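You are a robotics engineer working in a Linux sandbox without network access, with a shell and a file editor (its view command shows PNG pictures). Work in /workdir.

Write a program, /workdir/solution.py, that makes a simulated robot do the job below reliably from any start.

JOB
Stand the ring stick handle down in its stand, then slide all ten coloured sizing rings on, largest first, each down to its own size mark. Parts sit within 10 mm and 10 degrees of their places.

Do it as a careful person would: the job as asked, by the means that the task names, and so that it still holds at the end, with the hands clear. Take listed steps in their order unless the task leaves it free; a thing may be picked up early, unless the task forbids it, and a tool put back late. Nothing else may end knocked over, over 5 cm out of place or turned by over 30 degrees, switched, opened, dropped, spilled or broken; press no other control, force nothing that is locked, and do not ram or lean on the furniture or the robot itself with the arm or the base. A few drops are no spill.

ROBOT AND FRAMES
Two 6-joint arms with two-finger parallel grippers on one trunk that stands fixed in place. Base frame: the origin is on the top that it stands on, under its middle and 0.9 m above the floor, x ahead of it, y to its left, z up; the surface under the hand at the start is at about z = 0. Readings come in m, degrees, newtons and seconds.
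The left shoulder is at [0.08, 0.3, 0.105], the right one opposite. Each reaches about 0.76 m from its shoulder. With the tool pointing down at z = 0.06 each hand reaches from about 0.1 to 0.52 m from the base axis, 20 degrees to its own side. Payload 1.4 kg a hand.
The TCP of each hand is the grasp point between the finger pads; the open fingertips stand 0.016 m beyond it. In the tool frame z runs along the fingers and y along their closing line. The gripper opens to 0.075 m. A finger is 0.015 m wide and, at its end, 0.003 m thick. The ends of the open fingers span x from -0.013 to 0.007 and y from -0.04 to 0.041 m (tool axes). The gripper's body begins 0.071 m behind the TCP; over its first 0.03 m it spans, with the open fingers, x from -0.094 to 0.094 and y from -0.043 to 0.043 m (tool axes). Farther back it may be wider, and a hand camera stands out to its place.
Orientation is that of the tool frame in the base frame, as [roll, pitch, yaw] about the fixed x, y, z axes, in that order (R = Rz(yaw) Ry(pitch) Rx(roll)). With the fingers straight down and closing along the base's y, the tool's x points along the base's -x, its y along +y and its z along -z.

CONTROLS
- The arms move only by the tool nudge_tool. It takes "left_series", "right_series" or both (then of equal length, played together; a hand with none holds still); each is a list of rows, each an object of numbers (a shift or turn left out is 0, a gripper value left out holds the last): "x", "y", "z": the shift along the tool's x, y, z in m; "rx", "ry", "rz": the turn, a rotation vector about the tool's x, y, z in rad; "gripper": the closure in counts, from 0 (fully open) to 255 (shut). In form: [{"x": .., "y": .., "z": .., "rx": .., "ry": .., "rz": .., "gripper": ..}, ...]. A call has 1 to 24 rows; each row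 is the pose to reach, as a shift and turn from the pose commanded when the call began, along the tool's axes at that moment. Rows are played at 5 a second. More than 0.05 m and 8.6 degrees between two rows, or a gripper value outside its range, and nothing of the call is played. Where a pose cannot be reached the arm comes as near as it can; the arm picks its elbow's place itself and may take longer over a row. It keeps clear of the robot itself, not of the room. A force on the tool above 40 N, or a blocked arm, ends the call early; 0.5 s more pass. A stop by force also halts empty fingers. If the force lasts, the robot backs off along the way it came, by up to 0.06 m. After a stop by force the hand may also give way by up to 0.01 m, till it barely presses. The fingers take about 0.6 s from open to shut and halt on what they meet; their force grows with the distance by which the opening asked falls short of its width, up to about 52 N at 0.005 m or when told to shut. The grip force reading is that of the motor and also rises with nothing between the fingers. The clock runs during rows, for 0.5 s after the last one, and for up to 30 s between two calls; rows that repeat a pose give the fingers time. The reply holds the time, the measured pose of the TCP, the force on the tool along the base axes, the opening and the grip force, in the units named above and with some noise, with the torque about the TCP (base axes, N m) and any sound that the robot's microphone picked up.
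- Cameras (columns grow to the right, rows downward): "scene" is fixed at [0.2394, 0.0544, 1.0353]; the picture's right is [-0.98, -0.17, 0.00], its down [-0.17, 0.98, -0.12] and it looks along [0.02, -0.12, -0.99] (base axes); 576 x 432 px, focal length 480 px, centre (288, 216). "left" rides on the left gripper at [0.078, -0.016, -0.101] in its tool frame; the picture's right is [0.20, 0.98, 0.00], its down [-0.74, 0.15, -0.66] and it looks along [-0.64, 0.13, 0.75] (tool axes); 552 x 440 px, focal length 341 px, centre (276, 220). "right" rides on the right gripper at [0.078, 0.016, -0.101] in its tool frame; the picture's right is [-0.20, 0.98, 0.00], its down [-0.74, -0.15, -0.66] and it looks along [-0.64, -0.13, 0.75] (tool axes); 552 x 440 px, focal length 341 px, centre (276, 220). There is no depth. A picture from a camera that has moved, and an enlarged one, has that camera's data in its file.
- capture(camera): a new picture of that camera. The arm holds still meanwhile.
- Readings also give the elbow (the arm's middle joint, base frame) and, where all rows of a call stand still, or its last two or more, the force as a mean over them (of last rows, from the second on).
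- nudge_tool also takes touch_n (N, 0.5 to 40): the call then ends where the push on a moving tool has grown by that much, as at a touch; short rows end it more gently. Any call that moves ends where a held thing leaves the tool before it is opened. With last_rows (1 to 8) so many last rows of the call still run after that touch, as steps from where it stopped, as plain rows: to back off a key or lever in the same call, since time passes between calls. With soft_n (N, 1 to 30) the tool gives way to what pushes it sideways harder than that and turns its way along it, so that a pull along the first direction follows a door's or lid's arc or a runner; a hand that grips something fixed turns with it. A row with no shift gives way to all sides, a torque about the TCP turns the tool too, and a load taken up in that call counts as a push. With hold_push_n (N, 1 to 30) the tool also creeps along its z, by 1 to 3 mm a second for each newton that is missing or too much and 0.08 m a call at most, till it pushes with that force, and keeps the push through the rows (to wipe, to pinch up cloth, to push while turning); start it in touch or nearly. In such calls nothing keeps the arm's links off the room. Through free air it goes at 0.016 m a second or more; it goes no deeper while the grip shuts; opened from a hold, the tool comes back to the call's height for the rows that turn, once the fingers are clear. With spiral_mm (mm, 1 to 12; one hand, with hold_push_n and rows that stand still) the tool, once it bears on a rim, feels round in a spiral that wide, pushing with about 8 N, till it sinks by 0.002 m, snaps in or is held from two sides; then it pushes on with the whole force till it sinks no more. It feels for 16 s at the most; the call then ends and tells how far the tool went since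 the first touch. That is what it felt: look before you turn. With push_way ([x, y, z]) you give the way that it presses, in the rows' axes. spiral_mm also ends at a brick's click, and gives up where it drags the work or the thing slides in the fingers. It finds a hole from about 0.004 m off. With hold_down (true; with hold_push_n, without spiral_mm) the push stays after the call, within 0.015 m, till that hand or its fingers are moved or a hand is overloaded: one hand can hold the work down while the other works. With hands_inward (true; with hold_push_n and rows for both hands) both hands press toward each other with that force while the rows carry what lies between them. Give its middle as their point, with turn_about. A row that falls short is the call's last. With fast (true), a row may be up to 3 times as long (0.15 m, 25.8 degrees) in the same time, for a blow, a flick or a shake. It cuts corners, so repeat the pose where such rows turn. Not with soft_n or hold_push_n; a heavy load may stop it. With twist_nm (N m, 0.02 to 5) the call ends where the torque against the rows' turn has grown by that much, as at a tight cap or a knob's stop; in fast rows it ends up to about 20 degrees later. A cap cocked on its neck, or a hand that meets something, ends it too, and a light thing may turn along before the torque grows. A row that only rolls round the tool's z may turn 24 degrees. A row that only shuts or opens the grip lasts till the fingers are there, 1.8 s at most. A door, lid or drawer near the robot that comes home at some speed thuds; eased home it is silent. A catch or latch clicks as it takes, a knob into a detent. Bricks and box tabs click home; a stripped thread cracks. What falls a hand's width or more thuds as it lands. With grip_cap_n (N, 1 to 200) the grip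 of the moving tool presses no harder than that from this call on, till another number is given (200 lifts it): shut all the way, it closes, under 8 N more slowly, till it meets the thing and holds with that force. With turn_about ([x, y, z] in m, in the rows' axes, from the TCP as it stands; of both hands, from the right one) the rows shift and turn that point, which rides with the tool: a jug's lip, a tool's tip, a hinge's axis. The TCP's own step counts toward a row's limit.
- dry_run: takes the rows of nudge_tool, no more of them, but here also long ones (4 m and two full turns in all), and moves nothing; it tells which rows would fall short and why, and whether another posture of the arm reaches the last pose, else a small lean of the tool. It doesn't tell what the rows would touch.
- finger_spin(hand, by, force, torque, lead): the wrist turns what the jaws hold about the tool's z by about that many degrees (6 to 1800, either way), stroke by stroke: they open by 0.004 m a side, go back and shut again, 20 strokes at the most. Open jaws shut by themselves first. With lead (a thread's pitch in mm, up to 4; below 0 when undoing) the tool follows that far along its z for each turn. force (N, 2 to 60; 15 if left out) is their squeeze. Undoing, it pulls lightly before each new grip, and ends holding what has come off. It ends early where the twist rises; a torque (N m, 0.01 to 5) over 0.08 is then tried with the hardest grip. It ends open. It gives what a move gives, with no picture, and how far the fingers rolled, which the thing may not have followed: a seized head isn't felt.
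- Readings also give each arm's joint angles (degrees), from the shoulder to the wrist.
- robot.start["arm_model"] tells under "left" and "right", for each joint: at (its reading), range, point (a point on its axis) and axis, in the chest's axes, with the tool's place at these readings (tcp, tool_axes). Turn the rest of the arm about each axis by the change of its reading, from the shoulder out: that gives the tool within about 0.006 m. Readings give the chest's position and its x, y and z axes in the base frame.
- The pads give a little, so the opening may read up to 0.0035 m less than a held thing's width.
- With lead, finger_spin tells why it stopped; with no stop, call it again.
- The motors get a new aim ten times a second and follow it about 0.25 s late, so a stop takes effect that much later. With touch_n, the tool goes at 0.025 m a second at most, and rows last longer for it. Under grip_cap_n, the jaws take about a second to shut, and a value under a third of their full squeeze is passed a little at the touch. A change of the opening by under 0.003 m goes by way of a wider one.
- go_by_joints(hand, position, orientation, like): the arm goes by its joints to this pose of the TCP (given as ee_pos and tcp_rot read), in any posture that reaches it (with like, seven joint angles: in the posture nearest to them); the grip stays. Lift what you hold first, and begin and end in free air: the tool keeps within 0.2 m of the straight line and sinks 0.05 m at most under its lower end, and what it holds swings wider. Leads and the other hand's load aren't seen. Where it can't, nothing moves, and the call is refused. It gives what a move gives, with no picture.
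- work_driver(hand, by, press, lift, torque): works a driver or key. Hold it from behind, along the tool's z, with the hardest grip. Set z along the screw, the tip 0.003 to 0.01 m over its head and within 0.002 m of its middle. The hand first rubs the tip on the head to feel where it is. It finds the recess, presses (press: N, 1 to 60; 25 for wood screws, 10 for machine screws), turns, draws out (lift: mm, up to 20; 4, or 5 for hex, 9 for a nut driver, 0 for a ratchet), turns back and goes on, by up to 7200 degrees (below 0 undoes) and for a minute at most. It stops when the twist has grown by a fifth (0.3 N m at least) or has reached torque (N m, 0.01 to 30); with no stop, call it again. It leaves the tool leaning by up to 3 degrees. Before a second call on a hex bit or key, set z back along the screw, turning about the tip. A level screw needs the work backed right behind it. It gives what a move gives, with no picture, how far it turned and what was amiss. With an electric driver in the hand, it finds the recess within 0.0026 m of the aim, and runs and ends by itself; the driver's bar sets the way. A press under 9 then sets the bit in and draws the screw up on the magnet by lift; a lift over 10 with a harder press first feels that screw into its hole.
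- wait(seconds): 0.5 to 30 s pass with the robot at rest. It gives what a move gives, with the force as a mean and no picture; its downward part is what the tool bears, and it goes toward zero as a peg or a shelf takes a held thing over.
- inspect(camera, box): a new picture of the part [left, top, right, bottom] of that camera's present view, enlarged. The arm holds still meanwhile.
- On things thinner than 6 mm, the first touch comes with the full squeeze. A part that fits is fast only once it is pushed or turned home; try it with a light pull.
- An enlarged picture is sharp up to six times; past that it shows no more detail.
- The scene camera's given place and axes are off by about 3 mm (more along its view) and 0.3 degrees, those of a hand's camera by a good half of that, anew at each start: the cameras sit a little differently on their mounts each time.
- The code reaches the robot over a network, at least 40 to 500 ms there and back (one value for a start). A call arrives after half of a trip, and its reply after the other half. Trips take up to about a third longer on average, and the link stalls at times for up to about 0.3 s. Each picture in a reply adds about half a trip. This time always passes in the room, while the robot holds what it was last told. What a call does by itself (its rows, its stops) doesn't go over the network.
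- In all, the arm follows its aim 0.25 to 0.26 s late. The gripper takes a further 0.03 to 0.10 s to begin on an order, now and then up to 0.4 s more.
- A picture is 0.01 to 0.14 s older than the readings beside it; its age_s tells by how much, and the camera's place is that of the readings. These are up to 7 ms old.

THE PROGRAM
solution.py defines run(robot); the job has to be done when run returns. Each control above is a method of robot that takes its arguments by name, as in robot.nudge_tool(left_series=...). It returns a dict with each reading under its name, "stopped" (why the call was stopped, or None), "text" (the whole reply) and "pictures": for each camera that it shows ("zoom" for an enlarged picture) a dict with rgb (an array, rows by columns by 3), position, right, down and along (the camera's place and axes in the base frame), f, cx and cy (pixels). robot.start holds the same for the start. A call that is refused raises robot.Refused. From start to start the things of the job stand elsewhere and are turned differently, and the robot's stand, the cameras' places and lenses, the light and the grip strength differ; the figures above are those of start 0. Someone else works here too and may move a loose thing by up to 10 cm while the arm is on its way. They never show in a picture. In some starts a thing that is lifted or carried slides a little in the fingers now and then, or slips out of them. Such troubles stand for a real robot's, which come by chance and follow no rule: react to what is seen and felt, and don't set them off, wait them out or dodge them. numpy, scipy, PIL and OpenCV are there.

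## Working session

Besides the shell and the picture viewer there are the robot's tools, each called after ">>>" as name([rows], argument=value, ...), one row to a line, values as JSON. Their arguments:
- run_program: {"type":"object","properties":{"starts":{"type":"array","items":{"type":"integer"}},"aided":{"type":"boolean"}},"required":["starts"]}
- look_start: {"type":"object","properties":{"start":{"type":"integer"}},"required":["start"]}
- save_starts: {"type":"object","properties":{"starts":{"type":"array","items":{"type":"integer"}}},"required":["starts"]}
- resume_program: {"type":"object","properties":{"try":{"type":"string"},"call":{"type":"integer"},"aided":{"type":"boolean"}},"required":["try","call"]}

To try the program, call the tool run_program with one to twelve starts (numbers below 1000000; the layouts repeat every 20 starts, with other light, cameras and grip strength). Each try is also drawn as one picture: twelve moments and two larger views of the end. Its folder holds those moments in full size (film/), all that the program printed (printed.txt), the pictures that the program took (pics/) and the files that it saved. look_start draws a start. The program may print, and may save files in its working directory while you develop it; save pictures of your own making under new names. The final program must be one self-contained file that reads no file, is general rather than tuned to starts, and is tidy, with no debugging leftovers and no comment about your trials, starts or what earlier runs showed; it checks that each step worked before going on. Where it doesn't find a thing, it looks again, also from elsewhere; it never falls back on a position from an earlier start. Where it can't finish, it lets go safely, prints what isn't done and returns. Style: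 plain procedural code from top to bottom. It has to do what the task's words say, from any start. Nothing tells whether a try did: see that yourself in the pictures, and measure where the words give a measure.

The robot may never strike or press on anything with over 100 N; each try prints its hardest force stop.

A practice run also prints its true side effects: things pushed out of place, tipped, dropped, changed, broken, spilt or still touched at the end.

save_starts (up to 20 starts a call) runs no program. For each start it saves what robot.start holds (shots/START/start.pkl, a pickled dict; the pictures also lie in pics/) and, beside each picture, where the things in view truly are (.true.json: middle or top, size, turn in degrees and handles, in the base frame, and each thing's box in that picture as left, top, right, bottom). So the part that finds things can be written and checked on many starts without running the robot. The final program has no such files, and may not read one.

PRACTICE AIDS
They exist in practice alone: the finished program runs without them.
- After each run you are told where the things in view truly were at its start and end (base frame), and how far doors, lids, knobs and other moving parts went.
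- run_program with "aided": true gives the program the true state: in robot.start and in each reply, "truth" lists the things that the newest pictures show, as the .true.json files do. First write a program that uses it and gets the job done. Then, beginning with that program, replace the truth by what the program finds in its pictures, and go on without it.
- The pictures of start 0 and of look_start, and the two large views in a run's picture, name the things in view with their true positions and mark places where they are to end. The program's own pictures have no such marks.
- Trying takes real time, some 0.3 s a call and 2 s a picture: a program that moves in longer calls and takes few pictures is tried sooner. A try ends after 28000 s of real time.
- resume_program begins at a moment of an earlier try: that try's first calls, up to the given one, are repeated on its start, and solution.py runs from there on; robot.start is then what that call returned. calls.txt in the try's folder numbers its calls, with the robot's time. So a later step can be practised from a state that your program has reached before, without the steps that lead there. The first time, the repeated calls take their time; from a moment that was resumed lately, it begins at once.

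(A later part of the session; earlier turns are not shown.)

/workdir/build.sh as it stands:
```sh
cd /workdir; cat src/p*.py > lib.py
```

```bash
cd /workdir && grep -E "ST|low|END" runs/032_start61/out.txt | sed 's/  */ /g'
```

```text
ST start teal 7.7 [ 0. 0. -51.]/1 [0.337 0.033 0.157]
ST before teal 7.7 [ 0. 0. -51.]/1 [0.337 0.033 0.157]
 low [ 1.2 -0.6 3.8] 58.7 0.0185
ST 3 teal 7.7 [ 0. 0. -51.]/2 [0.337 0.033 0.157]
 low [ 1.2 -2.9 5.7] 58.7 0.0183
ST 8 teal 6.7 [ 0. 0. -52.]/2 [0.337 0.033 0.157]
 low [ 1.2 -2. 5. ] 58.7 0.0178
ST 20 teal 6.7 [ 0. 0. -52.]/2 [0.337 0.033 0.157]
ST before yellow 6.2 [ 0. 0. -66.]/1 [0.337 0.033 0.157]
 low [ 0.6 -2.3 4.3] 72.2 0.0193
ST 3 yellow 6.2 [ 0. 0. -66.]/2 [0.337 0.033 0.157]
 low [ 1.6 -2.3 4.5] 72.2 0.019
ST 8 yellow 5.2 [ 0. 0. -67.]/2 [0.337 0.033 0.157]
 low [ 1.6 -2.4 5. ] 72.2 0.0185
ST 20 yellow 5.2 [ 0. 0. -67.]/2 [0.337 0.033 0.157]
ST before green 6.5 [ 0. 0. -147.]/1 [0.337 0.033 0.157]
 low [ 0.9 -2.9 4. ] 153.5 0.0236
ST 3 green 5.5 [ 0. 0. -148.]/2 [0.337 0.033 0.157]
 low [ 0.6 -2.8 2.8] 153.5 0.0234
ST 8 green 5.5 [ 0. 0. -148.]/2 [0.337 0.033 0.157]
 low [ 1.9 -1.6 4.9] 153.5 0.0234
ST 20 green 5.5 [ 0. 0. -148.]/2 [0.337 0.033 0.157]
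ST before orange 4.1 [ 0. 0. -163.]/1 [0.337 0.033 0.157]
 low [ 2.6 -2.1 4. ] 167.1 0.0247
ST 3 orange 4.1 [ 0. 0. -163.]/1 [0.337 0.033 0.157]
 low [ 2.4 -2.1 4.1] 167.1 0.0246
ST 8 orange 4.1 [ 0. 0. -163.]/0 [0.337 0.033 0.157]
 low [ 1.2 -3.6 5. ] 167.1 0.0241
ST 20 orange 4.1 [ 0. 0. -163.]/1 [0.337 0.033 0.157]
END [4, 4, 6, 4, 4, 4, 4, 4, 5, 6]
```

```bash
cd /workdir && sh build.sh; cat lib.py dbg.py > solution.py; cat > brief2.sh <<'E'
# only what is out of the ordinary
sh brief.sh "$@" | grep -vE '^ [a-z]+@[0-9]+[lr]4[05]/[0-9]+ H\.(6|7|8)[0-9]* s{1,5} on-[0-9]+ low[0-9]+ seat[0-9.]+ $' | grep -vE '^ stick@[0-9]+[lr][0-9]+ c0\.[6-8][0-9]* h+ sink-[12][0-9] sink-[0-9]+ sink-[0-9]+ sink-[45][0-9] $' | sed 's/SURVEY SURVEY//' | cut -c1-260
E
```

```text
(no output)
```

>>> run_program(starts=[63,65,67,73,74,75,76,77,78,79,84], aided=true)

```text
start 63: the program ran to its end; ended at 1389 s after 673 calls; force stops 1, the hardest at 46 N; side effects: none; picture: runs/033_start63/film.png
truly, at the start (base frame, m): ring stick stand middle [0.296, 0.023, 0.03], turned -167.0 degrees; ring stick middle [0.437, -0.136, 0.01], turned 90.0 degrees; black sizing ring middle [0.424, -0.024, 0.004], turned -4.0 degrees; blue sizing ring middle [0.269, 0.206, 0.004], turned 33.0 degrees; purple sizing ring middle [0.407, 0.054, 0.004], turned -176.0 degrees; green sizing ring middle [0.281, 0.126, 0.004], turned -23.0 degrees; teal sizing ring middle [0.152, 0.066, 0.01], turned -114.0 degrees; white sizing ring middle [0.254, -0.082, 0.004], turned -146.0 degrees; orange sizing ring middle [0.497, -0.022, 0.004], turned -93.0 degrees; yellow sizing ring middle [0.209, -0.062, 0.01], turned 34.0 degrees; red sizing ring middle [0.35, -0.296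, 0.004], turned -165.0 degrees; pink sizing ring middle [0.215, -0.387, 0.01], turned -104.0 degrees; brass wire spool middle [0.452, 0.27, 0.011], turned -90.0 degrees; wrapped bead ring middle [0.405, 0.387, 0.004], turned -90.0 degrees; wire tail middle [0.431, 0.378, 0.0], turned -90.0 degrees; brass wire middle [0.525, -0.28, 0.001]
truly, at the end (base frame, m): ring stick stand middle [0.298, 0.03, 0.03], turned -176.0 degrees; ring stick middle [0.298, 0.03, 0.157], turned -111.0 degrees; black sizing ring middle [0.298, 0.03, 0.178], turned 2.0 degrees; blue sizing ring middle [0.298, 0.03, 0.124], turned 2.0 degrees; purple sizing ring middle [0.298, 0.03, 0.22], turned -178.0 degrees; green sizing ring middle [0.298, 0.03, 0.153], turned -28.0 degrees; teal sizing ring middle [0.298, 0.03, 0.248], turned -118.0 degrees; white sizing ring middle [0.298, 0.03, 0.208], turned -118.0 degrees; orange sizing ring middle [0.298, 0.03, 0.137], turned -88.0 degrees; yellow sizing ring middle [0.298, 0.03, 0.236], turned 60.0 degrees; red sizing ring middle [0.298, 0.03, 0.192], turned -118.0 degrees; pink sizing ring middle [0.298, 0.03, 0.165], turned 2.0 degrees; ring size board middle [0.214, -0.334, 0.003], turned -106.0 degrees; steel bench block middle [0.28, 0.4, 0.01], turned -82.0 degrees; bench brush middle [0.291, -0.712, 0.008], turned 5.0 degrees
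truly, parts that move: chain-nose pliers handle turns from 34 (shut) to 0 (open) degrees: 34 at the start, 34 to 34 on the way, 34 at the end; green ring box lid turns from 0 (shut) to 95 (open) degrees: -0 at the start, -0 to -0 on the way, -0 at the end; wire nippers handle turns from 20 (shut) to 0 (open) degrees: 20 at the start, 20 to 20 on the way, 20 at the end
The right arm goes on from its last command: it found no way there; nothing moved
The left arm goes on from its last command: it found no way there; nothing moved
The left arm goes on from its last command: it found no way there; nothing moved

start 65: the program ran to its end; ended at 1231 s after 557 calls; force stops 0; side effects: none; picture: runs/033_start65/film.png
truly, at the start (base frame, m): ring stick stand middle [0.372, -0.141, 0.03], turned 105.0 degrees; ring stick middle [0.437, 0.014, 0.01], turned 90.0 degrees; black sizing ring middle [0.291, 0.409, 0.004], turned -161.0 degrees; blue sizing ring middle [0.279, 0.094, 0.004], turned 175.0 degrees; purple sizing ring middle [0.342, -0.029, 0.004], turned 56.0 degrees; green sizing ring middle [0.226, 0.005, 0.004], turned -1.0 degrees; white sizing ring middle [0.462, 0.111, 0.004], turned 3.0 degrees; orange sizing ring middle [0.4, -0.041, 0.004], turned -8.0 degrees; yellow sizing ring middle [0.339, 0.156, 0.004], turned -5.0 degrees; red sizing ring middle [0.264, 0.151, 0.004], turned 93.0 degrees; pink sizing ring middle [0.198, -0.116, 0.01], turned -147.0 degrees; wire nippers handle middle [0.505, 0.326, 0.007], turned to 20.0 degrees (shut 20.0, open 0.0); stone bead middle [0.457, 0.178, 0.003], turned -94.0 degrees; wire nippers middle [0.525, 0.295, 0.007], turned -142.0 degrees; brass wire spool middle [0.452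, 0.42, 0.011], turned -90.0 degrees; chain-nose pliers handle middle [0.534, -0.301, 0.005], turned to 34.0 degrees (shut 34.0, open 0.0)
truly, at the end (base frame, m): ring stick stand middle [0.372, -0.141, 0.03], turned 105.0 degrees; ring stick middle [0.373, -0.14, 0.157], turned -11.0 degrees; black sizing ring middle [0.373, -0.141, 0.179], turned 116.0 degrees; blue sizing ring middle [0.373, -0.14, 0.125], turned 146.0 degrees; purple sizing ring middle [0.373, -0.14, 0.22], turned 41.0 degrees; green sizing ring middle [0.373, -0.14, 0.152], turned -34.0 degrees; teal sizing ring middle [0.373, -0.14, 0.248], turned -48.0 degrees; white sizing ring middle [0.373, -0.14, 0.207], turned -19.0 degrees; orange sizing ring middle [0.373, -0.14, 0.138], turned 11.0 degrees; yellow sizing ring middle [0.373, -0.14, 0.236], turned -40.0 degrees; red sizing ring middle [0.373, -0.14, 0.193], turned 56.0 degrees; pink sizing ring middle [0.373, -0.14, 0.165], turned 161.0 degrees; steel bench block middle [0.28, 0.55, 0.01], turned -82.0 degrees; bench brush middle [0.291, -0.562, 0.008], turned 5.0 degrees; ring size board middle [0.176, 0.215, 0.003], turned -90.0 degrees; polishing cloth middle [0.294, -0.706, 0.009], its own corners [[0.23, -0.656, 0.005], [0.227, -0.738, 0.001], [0.375, -0.771, 0.001], [0.338, -0.621, 0.001]], 67% lying open
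truly, parts that move: wire nippers handle turns from 20 (shut) to 0 (open) degrees: 20 at the start, 20 to 20 on the way, 20 at the end; chain-nose pliers handle turns from 34 (shut) to 0 (open) degrees: 34 at the start, 34 to 34 on the way, 34 at the end; green ring box lid turns from 0 (shut) to 95 (open) degrees: -0 at the start, -0 to -0 on the way, -0 at the end

start 67: the program ran to its end; ended at 1205 s after 589 calls; force stops 0; side effects: none; picture: runs/033_start67/film.png
truly, at the start (base frame, m): ring stick stand middle [0.347, 0.084, 0.03], turned -137.0 degrees; ring stick middle [0.437, -0.086, 0.01], turned 90.0 degrees; black sizing ring middle [0.152, 0.222, 0.01], turned 81.0 degrees; blue sizing ring middle [0.356, 0.2, 0.004], turned -87.0 degrees; purple sizing ring middle [0.379, -0.011, 0.004], turned 15.0 degrees; green sizing ring middle [0.335, 0.31, 0.004], turned -21.0 degrees; teal sizing ring middle [0.318, -0.031, 0.004], turned 157.0 degrees; white sizing ring middle [0.294, 0.176, 0.004], turned -171.0 degrees; orange sizing ring middle [0.268, -0.14, 0.004], turned 118.0 degrees; yellow sizing ring middle [0.349, -0.194, 0.004], turned -83.0 degrees; red sizing ring middle [0.36, -0.284, 0.004], turned -45.0 degrees; pink sizing ring middle [0.248, -0.357, 0.004], turned -118.0 degrees; brass wire spool middle [0.452, 0.32, 0.011], turned -90.0 degrees; wire nippers handle middle [0.505, 0.226, 0.007], turned to 20.0 degrees (shut 20.0, open 0.0); wrapped bead ring middle [0.405, 0.437, 0.004], turned -90.0 degrees; wire tail middle [0.431, 0.428, 0.0], turned -90.0 degrees
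truly, at the end (base frame, m): ring stick stand middle [0.347, 0.084, 0.03], turned -137.0 degrees; ring stick middle [0.347, 0.085, 0.157], turned 167.0 degrees; black sizing ring middle [0.347, 0.085, 0.18], turned 24.0 degrees; blue sizing ring middle [0.347, 0.085, 0.124], turned -111.0 degrees; purple sizing ring middle [0.347, 0.085, 0.22], turned -21.0 degrees; green sizing ring middle [0.347, 0.085, 0.152], turned -51.0 degrees; teal sizing ring middle [0.347, 0.085, 0.248], turned 174.0 degrees; white sizing ring middle [0.347, 0.085, 0.207], turned -171.0 degrees; orange sizing ring middle [0.347, 0.085, 0.139], turned 144.0 degrees; yellow sizing ring middle [0.347, 0.085, 0.233], turned -51.0 degrees; red sizing ring middle [0.347, 0.085, 0.193], turned -21.0 degrees; pink sizing ring middle [0.347, 0.085, 0.165], turned -21.0 degrees; steel bench block middle [0.28, 0.45, 0.01], turned -82.0 degrees; rawhide mallet middle [0.213, 0.641, 0.019], turned 86.0 degrees; bench brush middle [0.291, -0.662, 0.008], turned 5.0 degrees; ring size board middle [0.176, -0.215, 0.003], turned -90.0 degrees
truly, parts that move: wire nippers handle turns from 20 (shut) to 0 (open) degrees: 20 at the start, 20 to 20 on the way, 20 at the end; chain-nose pliers handle turns from 34 (shut) to 0 (open) degrees: 34 at the start, 34 to 34 on the way, 34 at the end

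start 73: the program ran to its end; ended at 1220 s after 531 calls; force stops 0; side effects: none; picture: runs/033_start73/film.png
truly, at the start (base frame, m): ring stick stand middle [0.338, 0.146, 0.03], turned -143.0 degrees; ring stick middle [0.437, 0.014, 0.01], turned 90.0 degrees; black sizing ring middle [0.19, 0.41, 0.004], turned -160.0 degrees; blue sizing ring middle [0.322, 0.4, 0.004], turned 52.0 degrees; purple sizing ring middle [0.215, 0.022, 0.007], turned -24.0 degrees; green sizing ring middle [0.368, 0.258, 0.004], turned 84.0 degrees; teal sizing ring middle [0.303, -0.143, 0.004], turned -125.0 degrees; white sizing ring middle [0.453, -0.057, 0.004], turned 67.0 degrees; orange sizing ring middle [0.315, -0.046, 0.004], turned 142.0 degrees; yellow sizing ring middle [0.163, -0.148, 0.01], turned -56.0 degrees; red sizing ring middle [0.36, -0.066, 0.004], turned -91.0 degrees; pink sizing ring middle [0.203, 0.063, 0.004], turned 162.0 degrees; wire nippers handle middle [0.505, 0.326, 0.007], turned to 20.0 degrees (shut 20.0, open 0.0); stone bead middle [0.457, 0.178, 0.003], turned -94.0 degrees; wire nippers middle [0.525, 0.295, 0.007], turned -142.0 degrees; brass wire spool middle [0.452, 0.42, 0.011], turned -90.0 degrees
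truly, at the end (base frame, m): ring stick stand middle [0.338, 0.146, 0.03], turned -143.0 degrees; ring stick middle [0.338, 0.146, 0.157], turned 176.0 degrees; black sizing ring middle [0.338, 0.146, 0.179], turned 94.0 degrees; blue sizing ring middle [0.338, 0.146, 0.125], turned 4.0 degrees; purple sizing ring middle [0.338, 0.146, 0.221], turned 49.0 degrees; green sizing ring middle [0.338, 0.146, 0.151], turned 64.0 degrees; teal sizing ring middle [0.338, 0.146, 0.251], turned -93.0 degrees; white sizing ring middle [0.338, 0.146, 0.207], turned 79.0 degrees; orange sizing ring middle [0.338, 0.146, 0.137], turned 169.0 degrees; yellow sizing ring middle [0.338, 0.146, 0.235], turned -11.0 degrees; red sizing ring middle [0.338, 0.146, 0.193], turned -71.0 degrees; pink sizing ring middle [0.338, 0.146, 0.165], turned -161.0 degrees; steel bench block middle [0.28, 0.55, 0.01], turned -82.0 degrees; polishing cloth middle [0.294, -0.706, 0.009], its own corners [[0.23, -0.656, 0.005], [0.227, -0.738, 0.001], [0.375, -0.771, 0.001], [0.338, -0.621, 0.001]], 67% lying open; ring size board middle [0.176, 0.215, 0.003], turned -90.0 degrees; rawhide mallet middle [0.213, 0.741, 0.019], turned 86.0 degrees
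truly, parts that move: wire nippers handle turns from 20 (shut) to 0 (open) degrees: 20 at the start, 20 to 20 on the way, 20 at the end; chain-nose pliers handle turns from 34 (shut) to 0 (open) degrees: 34 at the start, 34 to 34 on the way, 34 at the end; green ring box lid turns from 0 (shut) to 95 (open) degrees: -0 at the start, -0 to -0 on the way, -0 at the end

start 74: the program ran to its end; ended at 1235 s after 606 calls; force stops 0; side effects: none; picture: runs/033_start74/film.png
truly, at the start (base frame, m): ring stick stand middle [0.474, 0.045, 0.03], turned -95.0 degrees; ring stick middle [0.487, -0.036, 0.01], turned 90.0 degrees; black sizing ring middle [0.234, -0.015, 0.004], turned 137.0 degrees; blue sizing ring middle [0.445, 0.187, 0.004], turned 50.0 degrees; purple sizing ring middle [0.36, 0.166, 0.004], turned 97.0 degrees; green sizing ring middle [0.266, -0.114, 0.009], turned 136.0 degrees; teal sizing ring middle [0.346, 0.038, 0.004], turned 59.0 degrees; white sizing ring middle [0.297, 0.013, 0.004], turned -62.0 degrees; orange sizing ring middle [0.444, -0.11, 0.004], turned 170.0 degrees; yellow sizing ring middle [0.398, -0.174, 0.004], turned 147.0 degrees; red sizing ring middle [0.351, -0.088, 0.004], turned 114.0 degrees; pink sizing ring middle [0.232, -0.254, 0.01], turned -32.0 degrees; brass wire spool middle [0.502, 0.37, 0.011], turned -90.0 degrees; wire nippers handle middle [0.555, 0.276, 0.007], turned to 20.0 degrees (shut 20.0, open 0.0); ring size board middle [0.24, -0.216, 0.003], turned -81.0 degrees; wire nippers middle [0.575, 0.245, 0.007], turned -142.0 degrees
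truly, at the end (base frame, m): ring stick stand middle [0.474, 0.045, 0.03], turned -95.0 degrees; ring stick middle [0.474, 0.044, 0.157], turned 168.0 degrees; black sizing ring middle [0.474, 0.044, 0.18], turned 160.0 degrees; blue sizing ring middle [0.474, 0.044, 0.124], turned 40.0 degrees; purple sizing ring middle [0.474, 0.044, 0.221], turned 85.0 degrees; green sizing ring middle [0.474, 0.045, 0.152], turned 70.0 degrees; teal sizing ring middle [0.474, 0.044, 0.248], turned 70.0 degrees; white sizing ring middle [0.474, 0.044, 0.206], turned -50.0 degrees; orange sizing ring middle [0.474, 0.044, 0.137], turned -170.0 degrees; yellow sizing ring middle [0.474, 0.044, 0.236], turned 171.0 degrees; red sizing ring middle [0.474, 0.044, 0.193], turned 130.0 degrees; pink sizing ring middle [0.474, 0.044, 0.166], turned 10.0 degrees; steel bench block middle [0.33, 0.5, 0.01], turned -82.0 degrees; ring size board middle [0.24, -0.216, 0.003], turned -81.0 degrees; ring size board middle [0.226, 0.165, 0.003], turned -90.0 degrees; polishing cloth middle [0.344, -0.756, 0.009], its own corners [[0.28, -0.706, 0.005], [0.277, -0.788, 0.001], [0.425, -0.821, 0.001], [0.388, -0.671, 0.001]], 67% lying open
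truly, parts that move: wire nippers handle turns from 20 (shut) to 0 (open) degrees: 20 at the start, 20 to 20 on the way, 20 at the end; chain-nose pliers handle turns from 34 (shut) to 0 (open) degrees: 34 at the start, 34 to 34 on the way, 34 at the end; green ring box lid turns from 0 (shut) to 95 (open) degrees: -0 at the start, -0 to -0 on the way, -0 at the end

start 75: the program ran to its end; ended at 1106 s after 548 calls; force stops 0; side effects: none; picture: runs/033_start75/film.png
truly, at the start (base frame, m): ring stick stand middle [0.369, 0.139, 0.03], turned -108.0 degrees; ring stick middle [0.437, 0.014, 0.01], turned 90.0 degrees; black sizing ring middle [0.251, 0.241, 0.004], turned 115.0 degrees; blue sizing ring middle [0.245, 0.117, 0.004], turned 63.0 degrees; purple sizing ring middle [0.31, -0.041, 0.004], turned 71.0 degrees; green sizing ring middle [0.41, -0.121, 0.004], turned -176.0 degrees; teal sizing ring middle [0.347, -0.142, 0.004], turned 113.0 degrees; white sizing ring middle [0.315, 0.318, 0.004], turned -167.0 degrees; orange sizing ring middle [0.362, 0.257, 0.004], turned 62.0 degrees; yellow sizing ring middle [0.151, 0.049, 0.004], turned -133.0 degrees; red sizing ring middle [0.249, 0.062, 0.004], turned 14.0 degrees; pink sizing ring middle [0.31, -0.202, 0.004], turned 88.0 degrees; wire nippers handle middle [0.505, 0.326, 0.007], turned to 20.0 degrees (shut 20.0, open 0.0); stone bead middle [0.457, 0.178, 0.003], turned -94.0 degrees; wire nippers middle [0.525, 0.295, 0.007], turned -142.0 degrees; brass wire spool middle [0.452, 0.42, 0.011], turned -90.0 degrees
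truly, at the end (base frame, m): ring stick stand middle [0.369, 0.139, 0.03], turned -108.0 degrees; ring stick middle [0.369, 0.138, 0.157], turned 178.0 degrees; black sizing ring middle [0.369, 0.138, 0.18], turned 80.0 degrees; blue sizing ring middle [0.369, 0.138, 0.124], turned 80.0 degrees; purple sizing ring middle [0.369, 0.138, 0.221], turned 95.0 degrees; green sizing ring middle [0.369, 0.138, 0.152], turned -160.0 degrees; teal sizing ring middle [0.369, 0.138, 0.248], turned 140.0 degrees; white sizing ring middle [0.369, 0.138, 0.207], turned 170.0 degrees; orange sizing ring middle [0.369, 0.138, 0.138], turned 50.0 degrees; yellow sizing ring middle [0.369, 0.138, 0.235], turned -100.0 degrees; red sizing ring middle [0.369, 0.138, 0.193], turned 50.0 degrees; pink sizing ring middle [0.369, 0.138, 0.166], turned 125.0 degrees; steel bench block middle [0.28, 0.55, 0.01], turned -82.0 degrees; ring size board middle [0.176, 0.215, 0.003], turned -90.0 degrees; polishing cloth middle [0.294, -0.706, 0.009], its own corners [[0.23, -0.656, 0.005], [0.227, -0.738, 0.001], [0.375, -0.771, 0.001], [0.338, -0.621, 0.001]], 67% lying open; wrapped bead ring middle [0.405, 0.537, 0.004], turned -90.0 degrees
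truly, parts that move: wire nippers handle turns from 20 (shut) to 0 (open) degrees: 20 at the start, 20 to 20 on the way, 20 at the end; chain-nose pliers handle turns from 34 (shut) to 0 (open) degrees: 34 at the start, 34 to 34 on the way, 34 at the end; green ring box lid turns from 0 (shut) to 95 (open) degrees: -0 at the start, -0 to -0 on the way, -0 at the end

start 76: the program ran to its end; ended at 1190 s after 633 calls; force stops 0; side effects: none; picture: runs/033_start76/film.png
truly, at the start (base frame, m): ring stick stand middle [0.442, 0.045, 0.03], turned -97.0 degrees; ring stick middle [0.487, -0.036, 0.01], turned 90.0 degrees; black sizing ring middle [0.361, 0.184, 0.004], turned -34.0 degrees; blue sizing ring middle [0.303, -0.051, 0.004], turned 11.0 degrees; purple sizing ring middle [0.53, 0.084, 0.004], turned -36.0 degrees; green sizing ring middle [0.327, 0.261, 0.004], turned 111.0 degrees; teal sizing ring middle [0.232, -0.221, 0.01], turned 121.0 degrees; white sizing ring middle [0.356, 0.041, 0.004], turned -156.0 degrees; orange sizing ring middle [0.298, -0.11, 0.004], turned 120.0 degrees; yellow sizing ring middle [0.423, -0.232, 0.004], turned 43.0 degrees; red sizing ring middle [0.351, -0.232, 0.004], turned -20.0 degrees; pink sizing ring middle [0.37, -0.16, 0.004], turned 21.0 degrees; brass wire spool middle [0.502, 0.37, 0.011], turned -90.0 degrees; wire nippers handle middle [0.555, 0.276, 0.007], turned to 20.0 degrees (shut 20.0, open 0.0); wire nippers middle [0.575, 0.245, 0.007], turned -142.0 degrees; wrapped bead ring middle [0.455, 0.487, 0.004], turned -90.0 degrees
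truly, at the end (base frame, m): ring stick stand middle [0.442, 0.045, 0.03], turned -97.0 degrees; ring stick middle [0.442, 0.045, 0.157], turned 168.0 degrees; black sizing ring middle [0.442, 0.045, 0.18], turned -50.0 degrees; blue sizing ring middle [0.442, 0.045, 0.125], turned 40.0 degrees; purple sizing ring middle [0.442, 0.045, 0.22], turned -20.0 degrees; green sizing ring middle [0.442, 0.045, 0.152], turned 85.0 degrees; teal sizing ring middle [0.442, 0.045, 0.249], turned 160.0 degrees; white sizing ring middle [0.442, 0.045, 0.207], turned -170.0 degrees; orange sizing ring middle [0.442, 0.045, 0.138], turned 145.0 degrees; yellow sizing ring middle [0.442, 0.045, 0.235], turned 70.0 degrees; red sizing ring middle [0.442, 0.045, 0.192], turned 10.0 degrees; pink sizing ring middle [0.442, 0.045, 0.165], turned 40.0 degrees; steel bench block middle [0.33, 0.5, 0.01], turned -82.0 degrees; rawhide mallet middle [0.263, 0.691, 0.019], turned 86.0 degrees; bench brush middle [0.341, -0.612, 0.008], turned 5.0 degrees; ring size board middle [0.205, -0.193, 0.003], turned -96.0 degrees
truly, parts that move: wire nippers handle turns from 20 (shut) to 0 (open) degrees: 20 at the start, 20 to 20 on the way, 20 at the end; chain-nose pliers handle turns from 34 (shut) to 0 (open) degrees: 34 at the start, 34 to 34 on the way, 34 at the end; green ring box lid turns from 0 (shut) to 95 (open) degrees: -0 at the start, -0 to -0 on the way, -0 at the end

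start 77: the program ran to its end; ended at 1216 s after 558 calls; force stops 0; side effects: none; picture: runs/033_start77/film.png
truly, at the start (base frame, m): ring stick stand middle [0.423, 0.156, 0.03], turned 67.0 degrees; ring stick middle [0.487, -0.086, 0.01], turned 90.0 degrees; black sizing ring middle [0.304, 0.217, 0.004], turned 159.0 degrees; blue sizing ring middle [0.309, -0.03, 0.004], turned -113.0 degrees; purple sizing ring middle [0.241, -0.156, 0.01], turned -93.0 degrees; green sizing ring middle [0.333, 0.14, 0.004], turned -111.0 degrees; teal sizing ring middle [0.379, 0.057, 0.004], turned 31.0 degrees; white sizing ring middle [0.201, -0.107, 0.01], turned 28.0 degrees; orange sizing ring middle [0.471, -0.201, 0.004], turned -97.0 degrees; yellow sizing ring middle [0.407, -0.144, 0.004], turned -52.0 degrees; red sizing ring middle [0.222, -0.303, 0.01], turned -142.0 degrees; pink sizing ring middle [0.309, -0.266, 0.004], turned -165.0 degrees; brass wire spool middle [0.502, 0.32, 0.011], turned -90.0 degrees; wrapped bead ring middle [0.455, 0.437, 0.004], turned -90.0 degrees; steel bench block middle [0.33, 0.45, 0.01], turned -82.0 degrees; wire nippers handle middle [0.555, 0.226, 0.007], turned to 20.0 degrees (shut 20.0, open 0.0)
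truly, at the end (base frame, m): ring stick stand middle [0.423, 0.156, 0.03], turned 67.0 degrees; ring stick middle [0.423, 0.156, 0.157], turned -179.0 degrees; black sizing ring middle [0.423, 0.156, 0.179], turned 158.0 degrees; blue sizing ring middle [0.423, 0.156, 0.124], turned -82.0 degrees; purple sizing ring middle [0.423, 0.156, 0.223], turned -40.0 degrees; green sizing ring middle [0.423, 0.156, 0.152], turned -97.0 degrees; teal sizing ring middle [0.423, 0.156, 0.251], turned 47.0 degrees; white sizing ring middle [0.423, 0.156, 0.206], turned 83.0 degrees; orange sizing ring middle [0.423, 0.156, 0.138], turned -67.0 degrees; yellow sizing ring middle [0.423, 0.156, 0.234], turned -22.0 degrees; red sizing ring middle [0.423, 0.156, 0.194], turned -97.0 degrees; pink sizing ring middle [0.423, 0.156, 0.167], turned -112.0 degrees; steel bench block middle [0.33, 0.45, 0.01], turned -82.0 degrees; ring size board middle [0.228, -0.216, 0.003], turned -91.0 degrees; bench brush middle [0.341, -0.662, 0.008], turned 5.0 degrees
truly, parts that move: wire nippers handle turns from 20 (shut) to 0 (open) degrees: 20 at the start, 20 to 20 on the way, 20 at the end; chain-nose pliers handle turns from 34 (shut) to 0 (open) degrees: 34 at the start, 34 to 34 on the way, 34 at the end; green ring box lid turns from 0 (shut) to 95 (open) degrees: -0 at the start, -0 to -0 on the way, -0 at the end

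start 78: the program ran to its end; ended at 1110 s after 613 calls; force stops 0; side effects: none; picture: runs/033_start78/film.png
truly, at the start (base frame, m): ring stick stand middle [0.284, -0.091, 0.03], turned -154.0 degrees; ring stick middle [0.437, 0.014, 0.01], turned 90.0 degrees; black sizing ring middle [0.261, 0.333, 0.004], turned 177.0 degrees; blue sizing ring middle [0.37, 0.312, 0.004], turned -54.0 degrees; purple sizing ring middle [0.522, 0.143, 0.004], turned -146.0 degrees; green sizing ring middle [0.321, 0.243, 0.004], turned -94.0 degrees; white sizing ring middle [0.453, -0.106, 0.004], turned 113.0 degrees; orange sizing ring middle [0.425, -0.189, 0.004], turned -99.0 degrees; yellow sizing ring middle [0.188, 0.032, 0.004], turned -141.0 degrees; red sizing ring middle [0.232, -0.283, 0.004], turned 44.0 degrees; pink sizing ring middle [0.291, -0.205, 0.004], turned 50.0 degrees; wire nippers handle middle [0.505, 0.326, 0.007], turned to 20.0 degrees (shut 20.0, open 0.0); stone bead middle [0.457, 0.178, 0.003], turned -94.0 degrees; brass wire spool middle [0.452, 0.42, 0.011], turned -90.0 degrees; wire nippers middle [0.525, 0.295, 0.007], turned -142.0 degrees; chain-nose pliers handle middle [0.534, -0.301, 0.005], turned to 34.0 degrees (shut 34.0, open 0.0)
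truly, at the end (base frame, m): ring stick stand middle [0.338, -0.123, 0.03], turned -116.0 degrees; ring stick middle [0.338, -0.123, 0.157], turned -64.0 degrees; black sizing ring middle [0.338, -0.123, 0.179], turned 78.0 degrees; blue sizing ring middle [0.338, -0.123, 0.124], turned -117.0 degrees; purple sizing ring middle [0.338, -0.123, 0.22], turned -132.0 degrees; green sizing ring middle [0.338, -0.123, 0.152], turned -132.0 degrees; teal sizing ring middle [0.338, -0.123, 0.248], turned -57.0 degrees; white sizing ring middle [0.338, -0.123, 0.206], turned 78.0 degrees; orange sizing ring middle [0.338, -0.123, 0.139], turned -72.0 degrees; yellow sizing ring middle [0.338, -0.123, 0.234], turned 168.0 degrees; red sizing ring middle [0.338, -0.123, 0.193], turned 108.0 degrees; pink sizing ring middle [0.338, -0.123, 0.166], turned 48.0 degrees; steel bench block middle [0.28, 0.55, 0.01], turned -82.0 degrees; bench brush middle [0.291, -0.562, 0.008], turned 5.0 degrees; ring size board middle [0.176, 0.215, 0.003], turned -90.0 degrees; wrapped bead ring middle [0.405, 0.537, 0.004], turned -90.0 degrees
truly, parts that move: wire nippers handle turns from 20 (shut) to 0 (open) degrees: 20 at the start, 20 to 20 on the way, 20 at the end; chain-nose pliers handle turns from 34 (shut) to 0 (open) degrees: 34 at the start, 34 to 34 on the way, 34 at the end; green ring box lid turns from 0 (shut) to 95 (open) degrees: -0 at the start, -0 to -0 on the way, -0 at the end

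start 79: the program ran to its end; ended at 331 s after 182 calls; force stops 0; side effects: none; picture: runs/033_start79/film.png
truly, at the start (base frame, m): ring stick stand middle [0.354, 0.128, 0.03], turned 57.0 degrees; ring stick middle [0.437, -0.086, 0.01], turned 90.0 degrees; black sizing ring middle [0.272, 0.267, 0.004], turned 27.0 degrees; blue sizing ring middle [0.155, 0.204, 0.01], turned 68.0 degrees; purple sizing ring middle [0.264, 0.095, 0.004], turned 73.0 degrees; green sizing ring middle [0.345, 0.292, 0.004], turned 174.0 degrees; teal sizing ring middle [0.28, -0.219, 0.004], turned -76.0 degrees; white sizing ring middle [0.352, -0.008, 0.004], turned 12.0 degrees; orange sizing ring middle [0.263, -0.312, 0.004], turned -13.0 degrees; yellow sizing ring middle [0.363, -0.234, 0.004], turned -12.0 degrees; red sizing ring middle [0.303, -0.171, 0.004], turned -139.0 degrees; pink sizing ring middle [0.421, -0.245, 0.004], turned 7.0 degrees; brass wire spool middle [0.452, 0.32, 0.011], turned -90.0 degrees; wire nippers handle middle [0.505, 0.226, 0.007], turned to 20.0 degrees (shut 20.0, open 0.0); wrapped bead ring middle [0.405, 0.437, 0.004], turned -90.0 degrees; wire tail middle [0.431, 0.428, 0.0], turned -90.0 degrees
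truly, at the end (base frame, m): ring stick stand middle [0.354, 0.128, 0.03], turned 57.0 degrees; ring stick middle [0.355, 0.127, 0.157], turned -66.0 degrees; black sizing ring middle [0.272, 0.267, 0.004], turned 27.0 degrees; blue sizing ring middle [0.155, 0.204, 0.01], turned 67.0 degrees; purple sizing ring middle [0.264, 0.095, 0.004], turned 73.0 degrees; green sizing ring middle [0.345, 0.292, 0.004], turned 174.0 degrees; teal sizing ring middle [0.28, -0.219, 0.004], turned -76.0 degrees; white sizing ring middle [0.352, -0.008, 0.004], turned 12.0 degrees; orange sizing ring middle [0.263, -0.312, 0.004], turned -13.0 degrees; yellow sizing ring middle [0.363, -0.234, 0.004], turned -12.0 degrees; red sizing ring middle [0.303, -0.171, 0.004], turned -139.0 degrees; pink sizing ring middle [0.421, -0.245, 0.004], turned 7.0 degrees; steel bench block middle [0.28, 0.45, 0.01], turned -82.0 degrees; rawhide mallet middle [0.213, 0.641, 0.019], turned 86.0 degrees; green ring box lid middle [0.37, 0.59, 0.032], turned to -0.0 degrees (shut 0.0, open 95.0); ring box middle [0.37, 0.59, 0.012], turned -90.0 degrees
truly, parts that move: wire nippers handle turns from 20 (shut) to 0 (open) degrees: 20 at the start, 20 to 20 on the way, 20 at the end; chain-nose pliers handle turns from 34 (shut) to 0 (open) degrees: 34 at the start, 34 to 34 on the way, 34 at the end; green ring box lid turns from 0 (shut) to 95 (open) degrees: -0 at the start, -0 to -0 on the way, -0 at the end
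Not done: the hands are not clear of the work.
Not done: these rings are not at their marks: blue, orange, green, pink, black, red, white, purple, yellow, teal

start 84: the program ran to its end; ended at 2264 s after 1108 calls; force stops 0; side effects: none; picture: runs/033_start84/film.png
truly, at the start (base frame, m): ring stick stand middle [0.341, 0.127, 0.03], turned -100.0 degrees; ring stick middle [0.487, -0.086, 0.01], turned 90.0 degrees; black sizing ring middle [0.228, 0.243, 0.008], turned -68.0 degrees; blue sizing ring middle [0.325, -0.172, 0.004], turned -118.0 degrees; purple sizing ring middle [0.513, -0.041, 0.004], turned 76.0 degrees; green sizing ring middle [0.455, 0.194, 0.004], turned -167.0 degrees; teal sizing ring middle [0.218, -0.331, 0.01], turned -171.0 degrees; white sizing ring middle [0.205, -0.171, 0.01], turned 19.0 degrees; orange sizing ring middle [0.454, -0.303, 0.004], turned 86.0 degrees; yellow sizing ring middle [0.348, -0.273, 0.004], turned 6.0 degrees; red sizing ring middle [0.308, -0.01, 0.004], turned 85.0 degrees; pink sizing ring middle [0.267, -0.068, 0.004], turned 113.0 degrees; brass wire spool middle [0.502, 0.32, 0.011], turned -90.0 degrees; wrapped bead ring middle [0.455, 0.437, 0.004], turned -90.0 degrees; wire nippers handle middle [0.555, 0.226, 0.007], turned to 20.0 degrees (shut 20.0, open 0.0); steel bench block middle [0.33, 0.45, 0.01], turned -82.0 degrees
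truly, at the end (base frame, m): ring stick stand middle [0.341, 0.127, 0.03], turned -100.0 degrees; ring stick middle [0.341, 0.127, 0.157], turned -102.0 degrees; black sizing ring middle [0.228, 0.246, 0.011], turned -140.0 degrees; blue sizing ring middle [0.34, 0.127, 0.128], turned -82.0 degrees; purple sizing ring middle [0.513, -0.041, 0.004], turned 76.0 degrees; green sizing ring middle [0.341, 0.127, 0.154], turned 175.0 degrees; teal sizing ring middle [0.218, -0.331, 0.01], turned -171.0 degrees; white sizing ring middle [0.205, -0.171, 0.01], turned 19.0 degrees; orange sizing ring middle [0.341, 0.127, 0.138], turned 145.0 degrees; yellow sizing ring middle [0.348, -0.273, 0.004], turned 6.0 degrees; red sizing ring middle [0.308, -0.01, 0.004], turned 85.0 degrees; pink sizing ring middle [0.341, 0.127, 0.166], turned 130.0 degrees; steel bench block middle [0.33, 0.45, 0.01], turned -82.0 degrees; rawhide mallet middle [0.263, 0.641, 0.019], turned 86.0 degrees; ring size board middle [0.205, -0.247, 0.003], turned -98.0 degrees; bench brush middle [0.341, -0.662, 0.008], turned 5.0 degrees
truly, parts that move: wire nippers handle turns from 20 (shut) to 0 (open) degrees: 20 at the start, 20 to 20 on the way, 20 at the end; chain-nose pliers handle turns from 34 (shut) to 0 (open) degrees: 34 at the start, 34 to 34 on the way, 34 at the end; green ring box lid turns from 0 (shut) to 95 (open) degrees: -0 at the start, -0 to -0 on the way, -0 at the end
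Not done: these rings are not at their marks: black, red, white, purple, yellow, teal
```

```bash
cd /workdir; sh brief2.sh runs/033_start*
```

```text
runs/033_start63  
 green@262l45/0 H.78 ssss on-13 low12 seat8.5 low7 seat8.4 low7 seat7.8 
 white@440l40/2 H.74 sss on-10 low17 seat8.6 low6 seat8.6 low9 seat8.7 low7 seat8.3 
 yellow@546l40/10 H.7 ss on-9 low14 seat8.8 low9 seat8.9 low8 seat8.8 low7 seat8.9 
 teal@608l45/11 
 teal@611r45/12 <The right arm goes on from its last command: it found no way there; nothing moved> 
 teal@615l40/13 
 teal@617l45/14 <The left arm goes on from its last command: it found no way there; nothing moved> 
 teal@620l45/14 <The left arm goes on from its last command: it found no way there; nothing moved> 
 teal@623r45/15 <STOPPED 625 stopped in row 4 (right hand): the force on the tool passed its limit at 46 N (the readings are fr> 
 teal@626l40/16 H.74 sss on-10 low10 seat6.1 <END [3, 2, 5, 3, 2, 3, 5, 4, 6, 5]>
runs/033_start65  
 orange@205r40/11 NOROUTE 
 orange@206r45/12 NOROUTE 
 orange@207r45/12 NOROUTE 
 teal@517r45/0 H.84 ss on-10 low9 seat5.2 <END [4, 3, 4, 3, 3, 4, 4, 4, 6, 5]>
runs/033_start67  
 stick@128l32 c0.78 hhh sink-3 hhhhh sink-11 sink-23 sink-38 sink-47 
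 black@345r45/42 H.64 S! S! sss on-15 low14 seat2.7 
 teal@551l45/0 H.78 sss on-11 low8 seat3.8 <END [3, 4, 4, 3, 4, 4, 4, 4, 3, 5]>
runs/033_start73  
 purple@404l45/11 H.72 <set down [0.26  0.03  0.004] 0.0> 
 teal@495l45/0 H.81 sss on-10 low9 seat7.3 <END [4, 2, 3, 3, 3, 4, 4, 5, 5, 8]>
runs/033_start74  
 green@256l45/62 H.61 MISS SURVEY 
 pink@328l45/33 H.7 ss on-17 low18 seat-0.8 
 teal@572l45/25 H.78 ss on-12 low9 seat3.7 <END [3, 2, 4, 4, 4, 4, 3, 5, 6, 5]>
runs/033_start75  
 teal@507l45/0 H.79 sss on-10 low9 seat4.2 <END [3, 3, 4, 4, 4, 4, 4, 5, 5, 5]>
runs/033_start76  
 green@266l45/15 H.75 ss on-5 low19 seat-0.5 
 red@383l45/15 H.8 ssssss on-14 low23 seat1.5 
 teal@583l45/23 H.83 sss on-4 low9 seat5.0 <END [4, 3, 4, 3, 4, 3, 4, 4, 5, 6]>
runs/033_start77  
 purple@430l45/8 H.77 ssss on-9 low12 seat8.1 low7 seat7.8 
 teal@518l45/0 H.79 ss on-13 low8 seat8.0 low7 seat8.0 <END [3, 3, 4, 5, 3, 5, 3, 7, 4, 8]>
runs/033_start78  
 stick@127r32 c0.78 hhhhh sink-15 sink-26 sink-37 sink-47 TIP0.03 
 blue@202l45/35 H.8 sssssss on-9 low19 seat3.6 
 teal@575r45/0 H.8 sss on-13 low8 seat5.3 <END [3, 4, 4, 4, 3, 4, 3, 4, 4, 5]>
runs/033_start79  
 blue@167l45/30 H.72 MISS <Not done: the hands are not clear of the work.> <Not done: these rings are not at their marks: blue, orange, green, pink, black, red, white, purple, yellow, te> <END [-111, -131, -144, -158, -172, -185, -199, -212, -226, -239]>
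runs/033_start84  
 stick@128r25 c0.73 hhhhhh sink-1 hhhh sink-16 sink-25 sink-37 sink-47 
 black@361l45/18 H.56 MISS  
 black@447l40/25 H.49  
 black@529l40/25 H.48  
 black@609l40/22 H.42  
 black@689l45/26 H.47  
 black@769l45/26 H.41  
 black@851r45/43 H.48  
 black@933l40/34 H.4  
 black@1015r45/49 H.5  
 black@1099r45/55 NOROUTE 
 black@1100l25/57 H.47 <Not done: these rings are not at their marks: black, red, white, purple, yellow, teal> <END [7, 3, 6, 4, -165, -185, -193, -212, -226, -233]>
```

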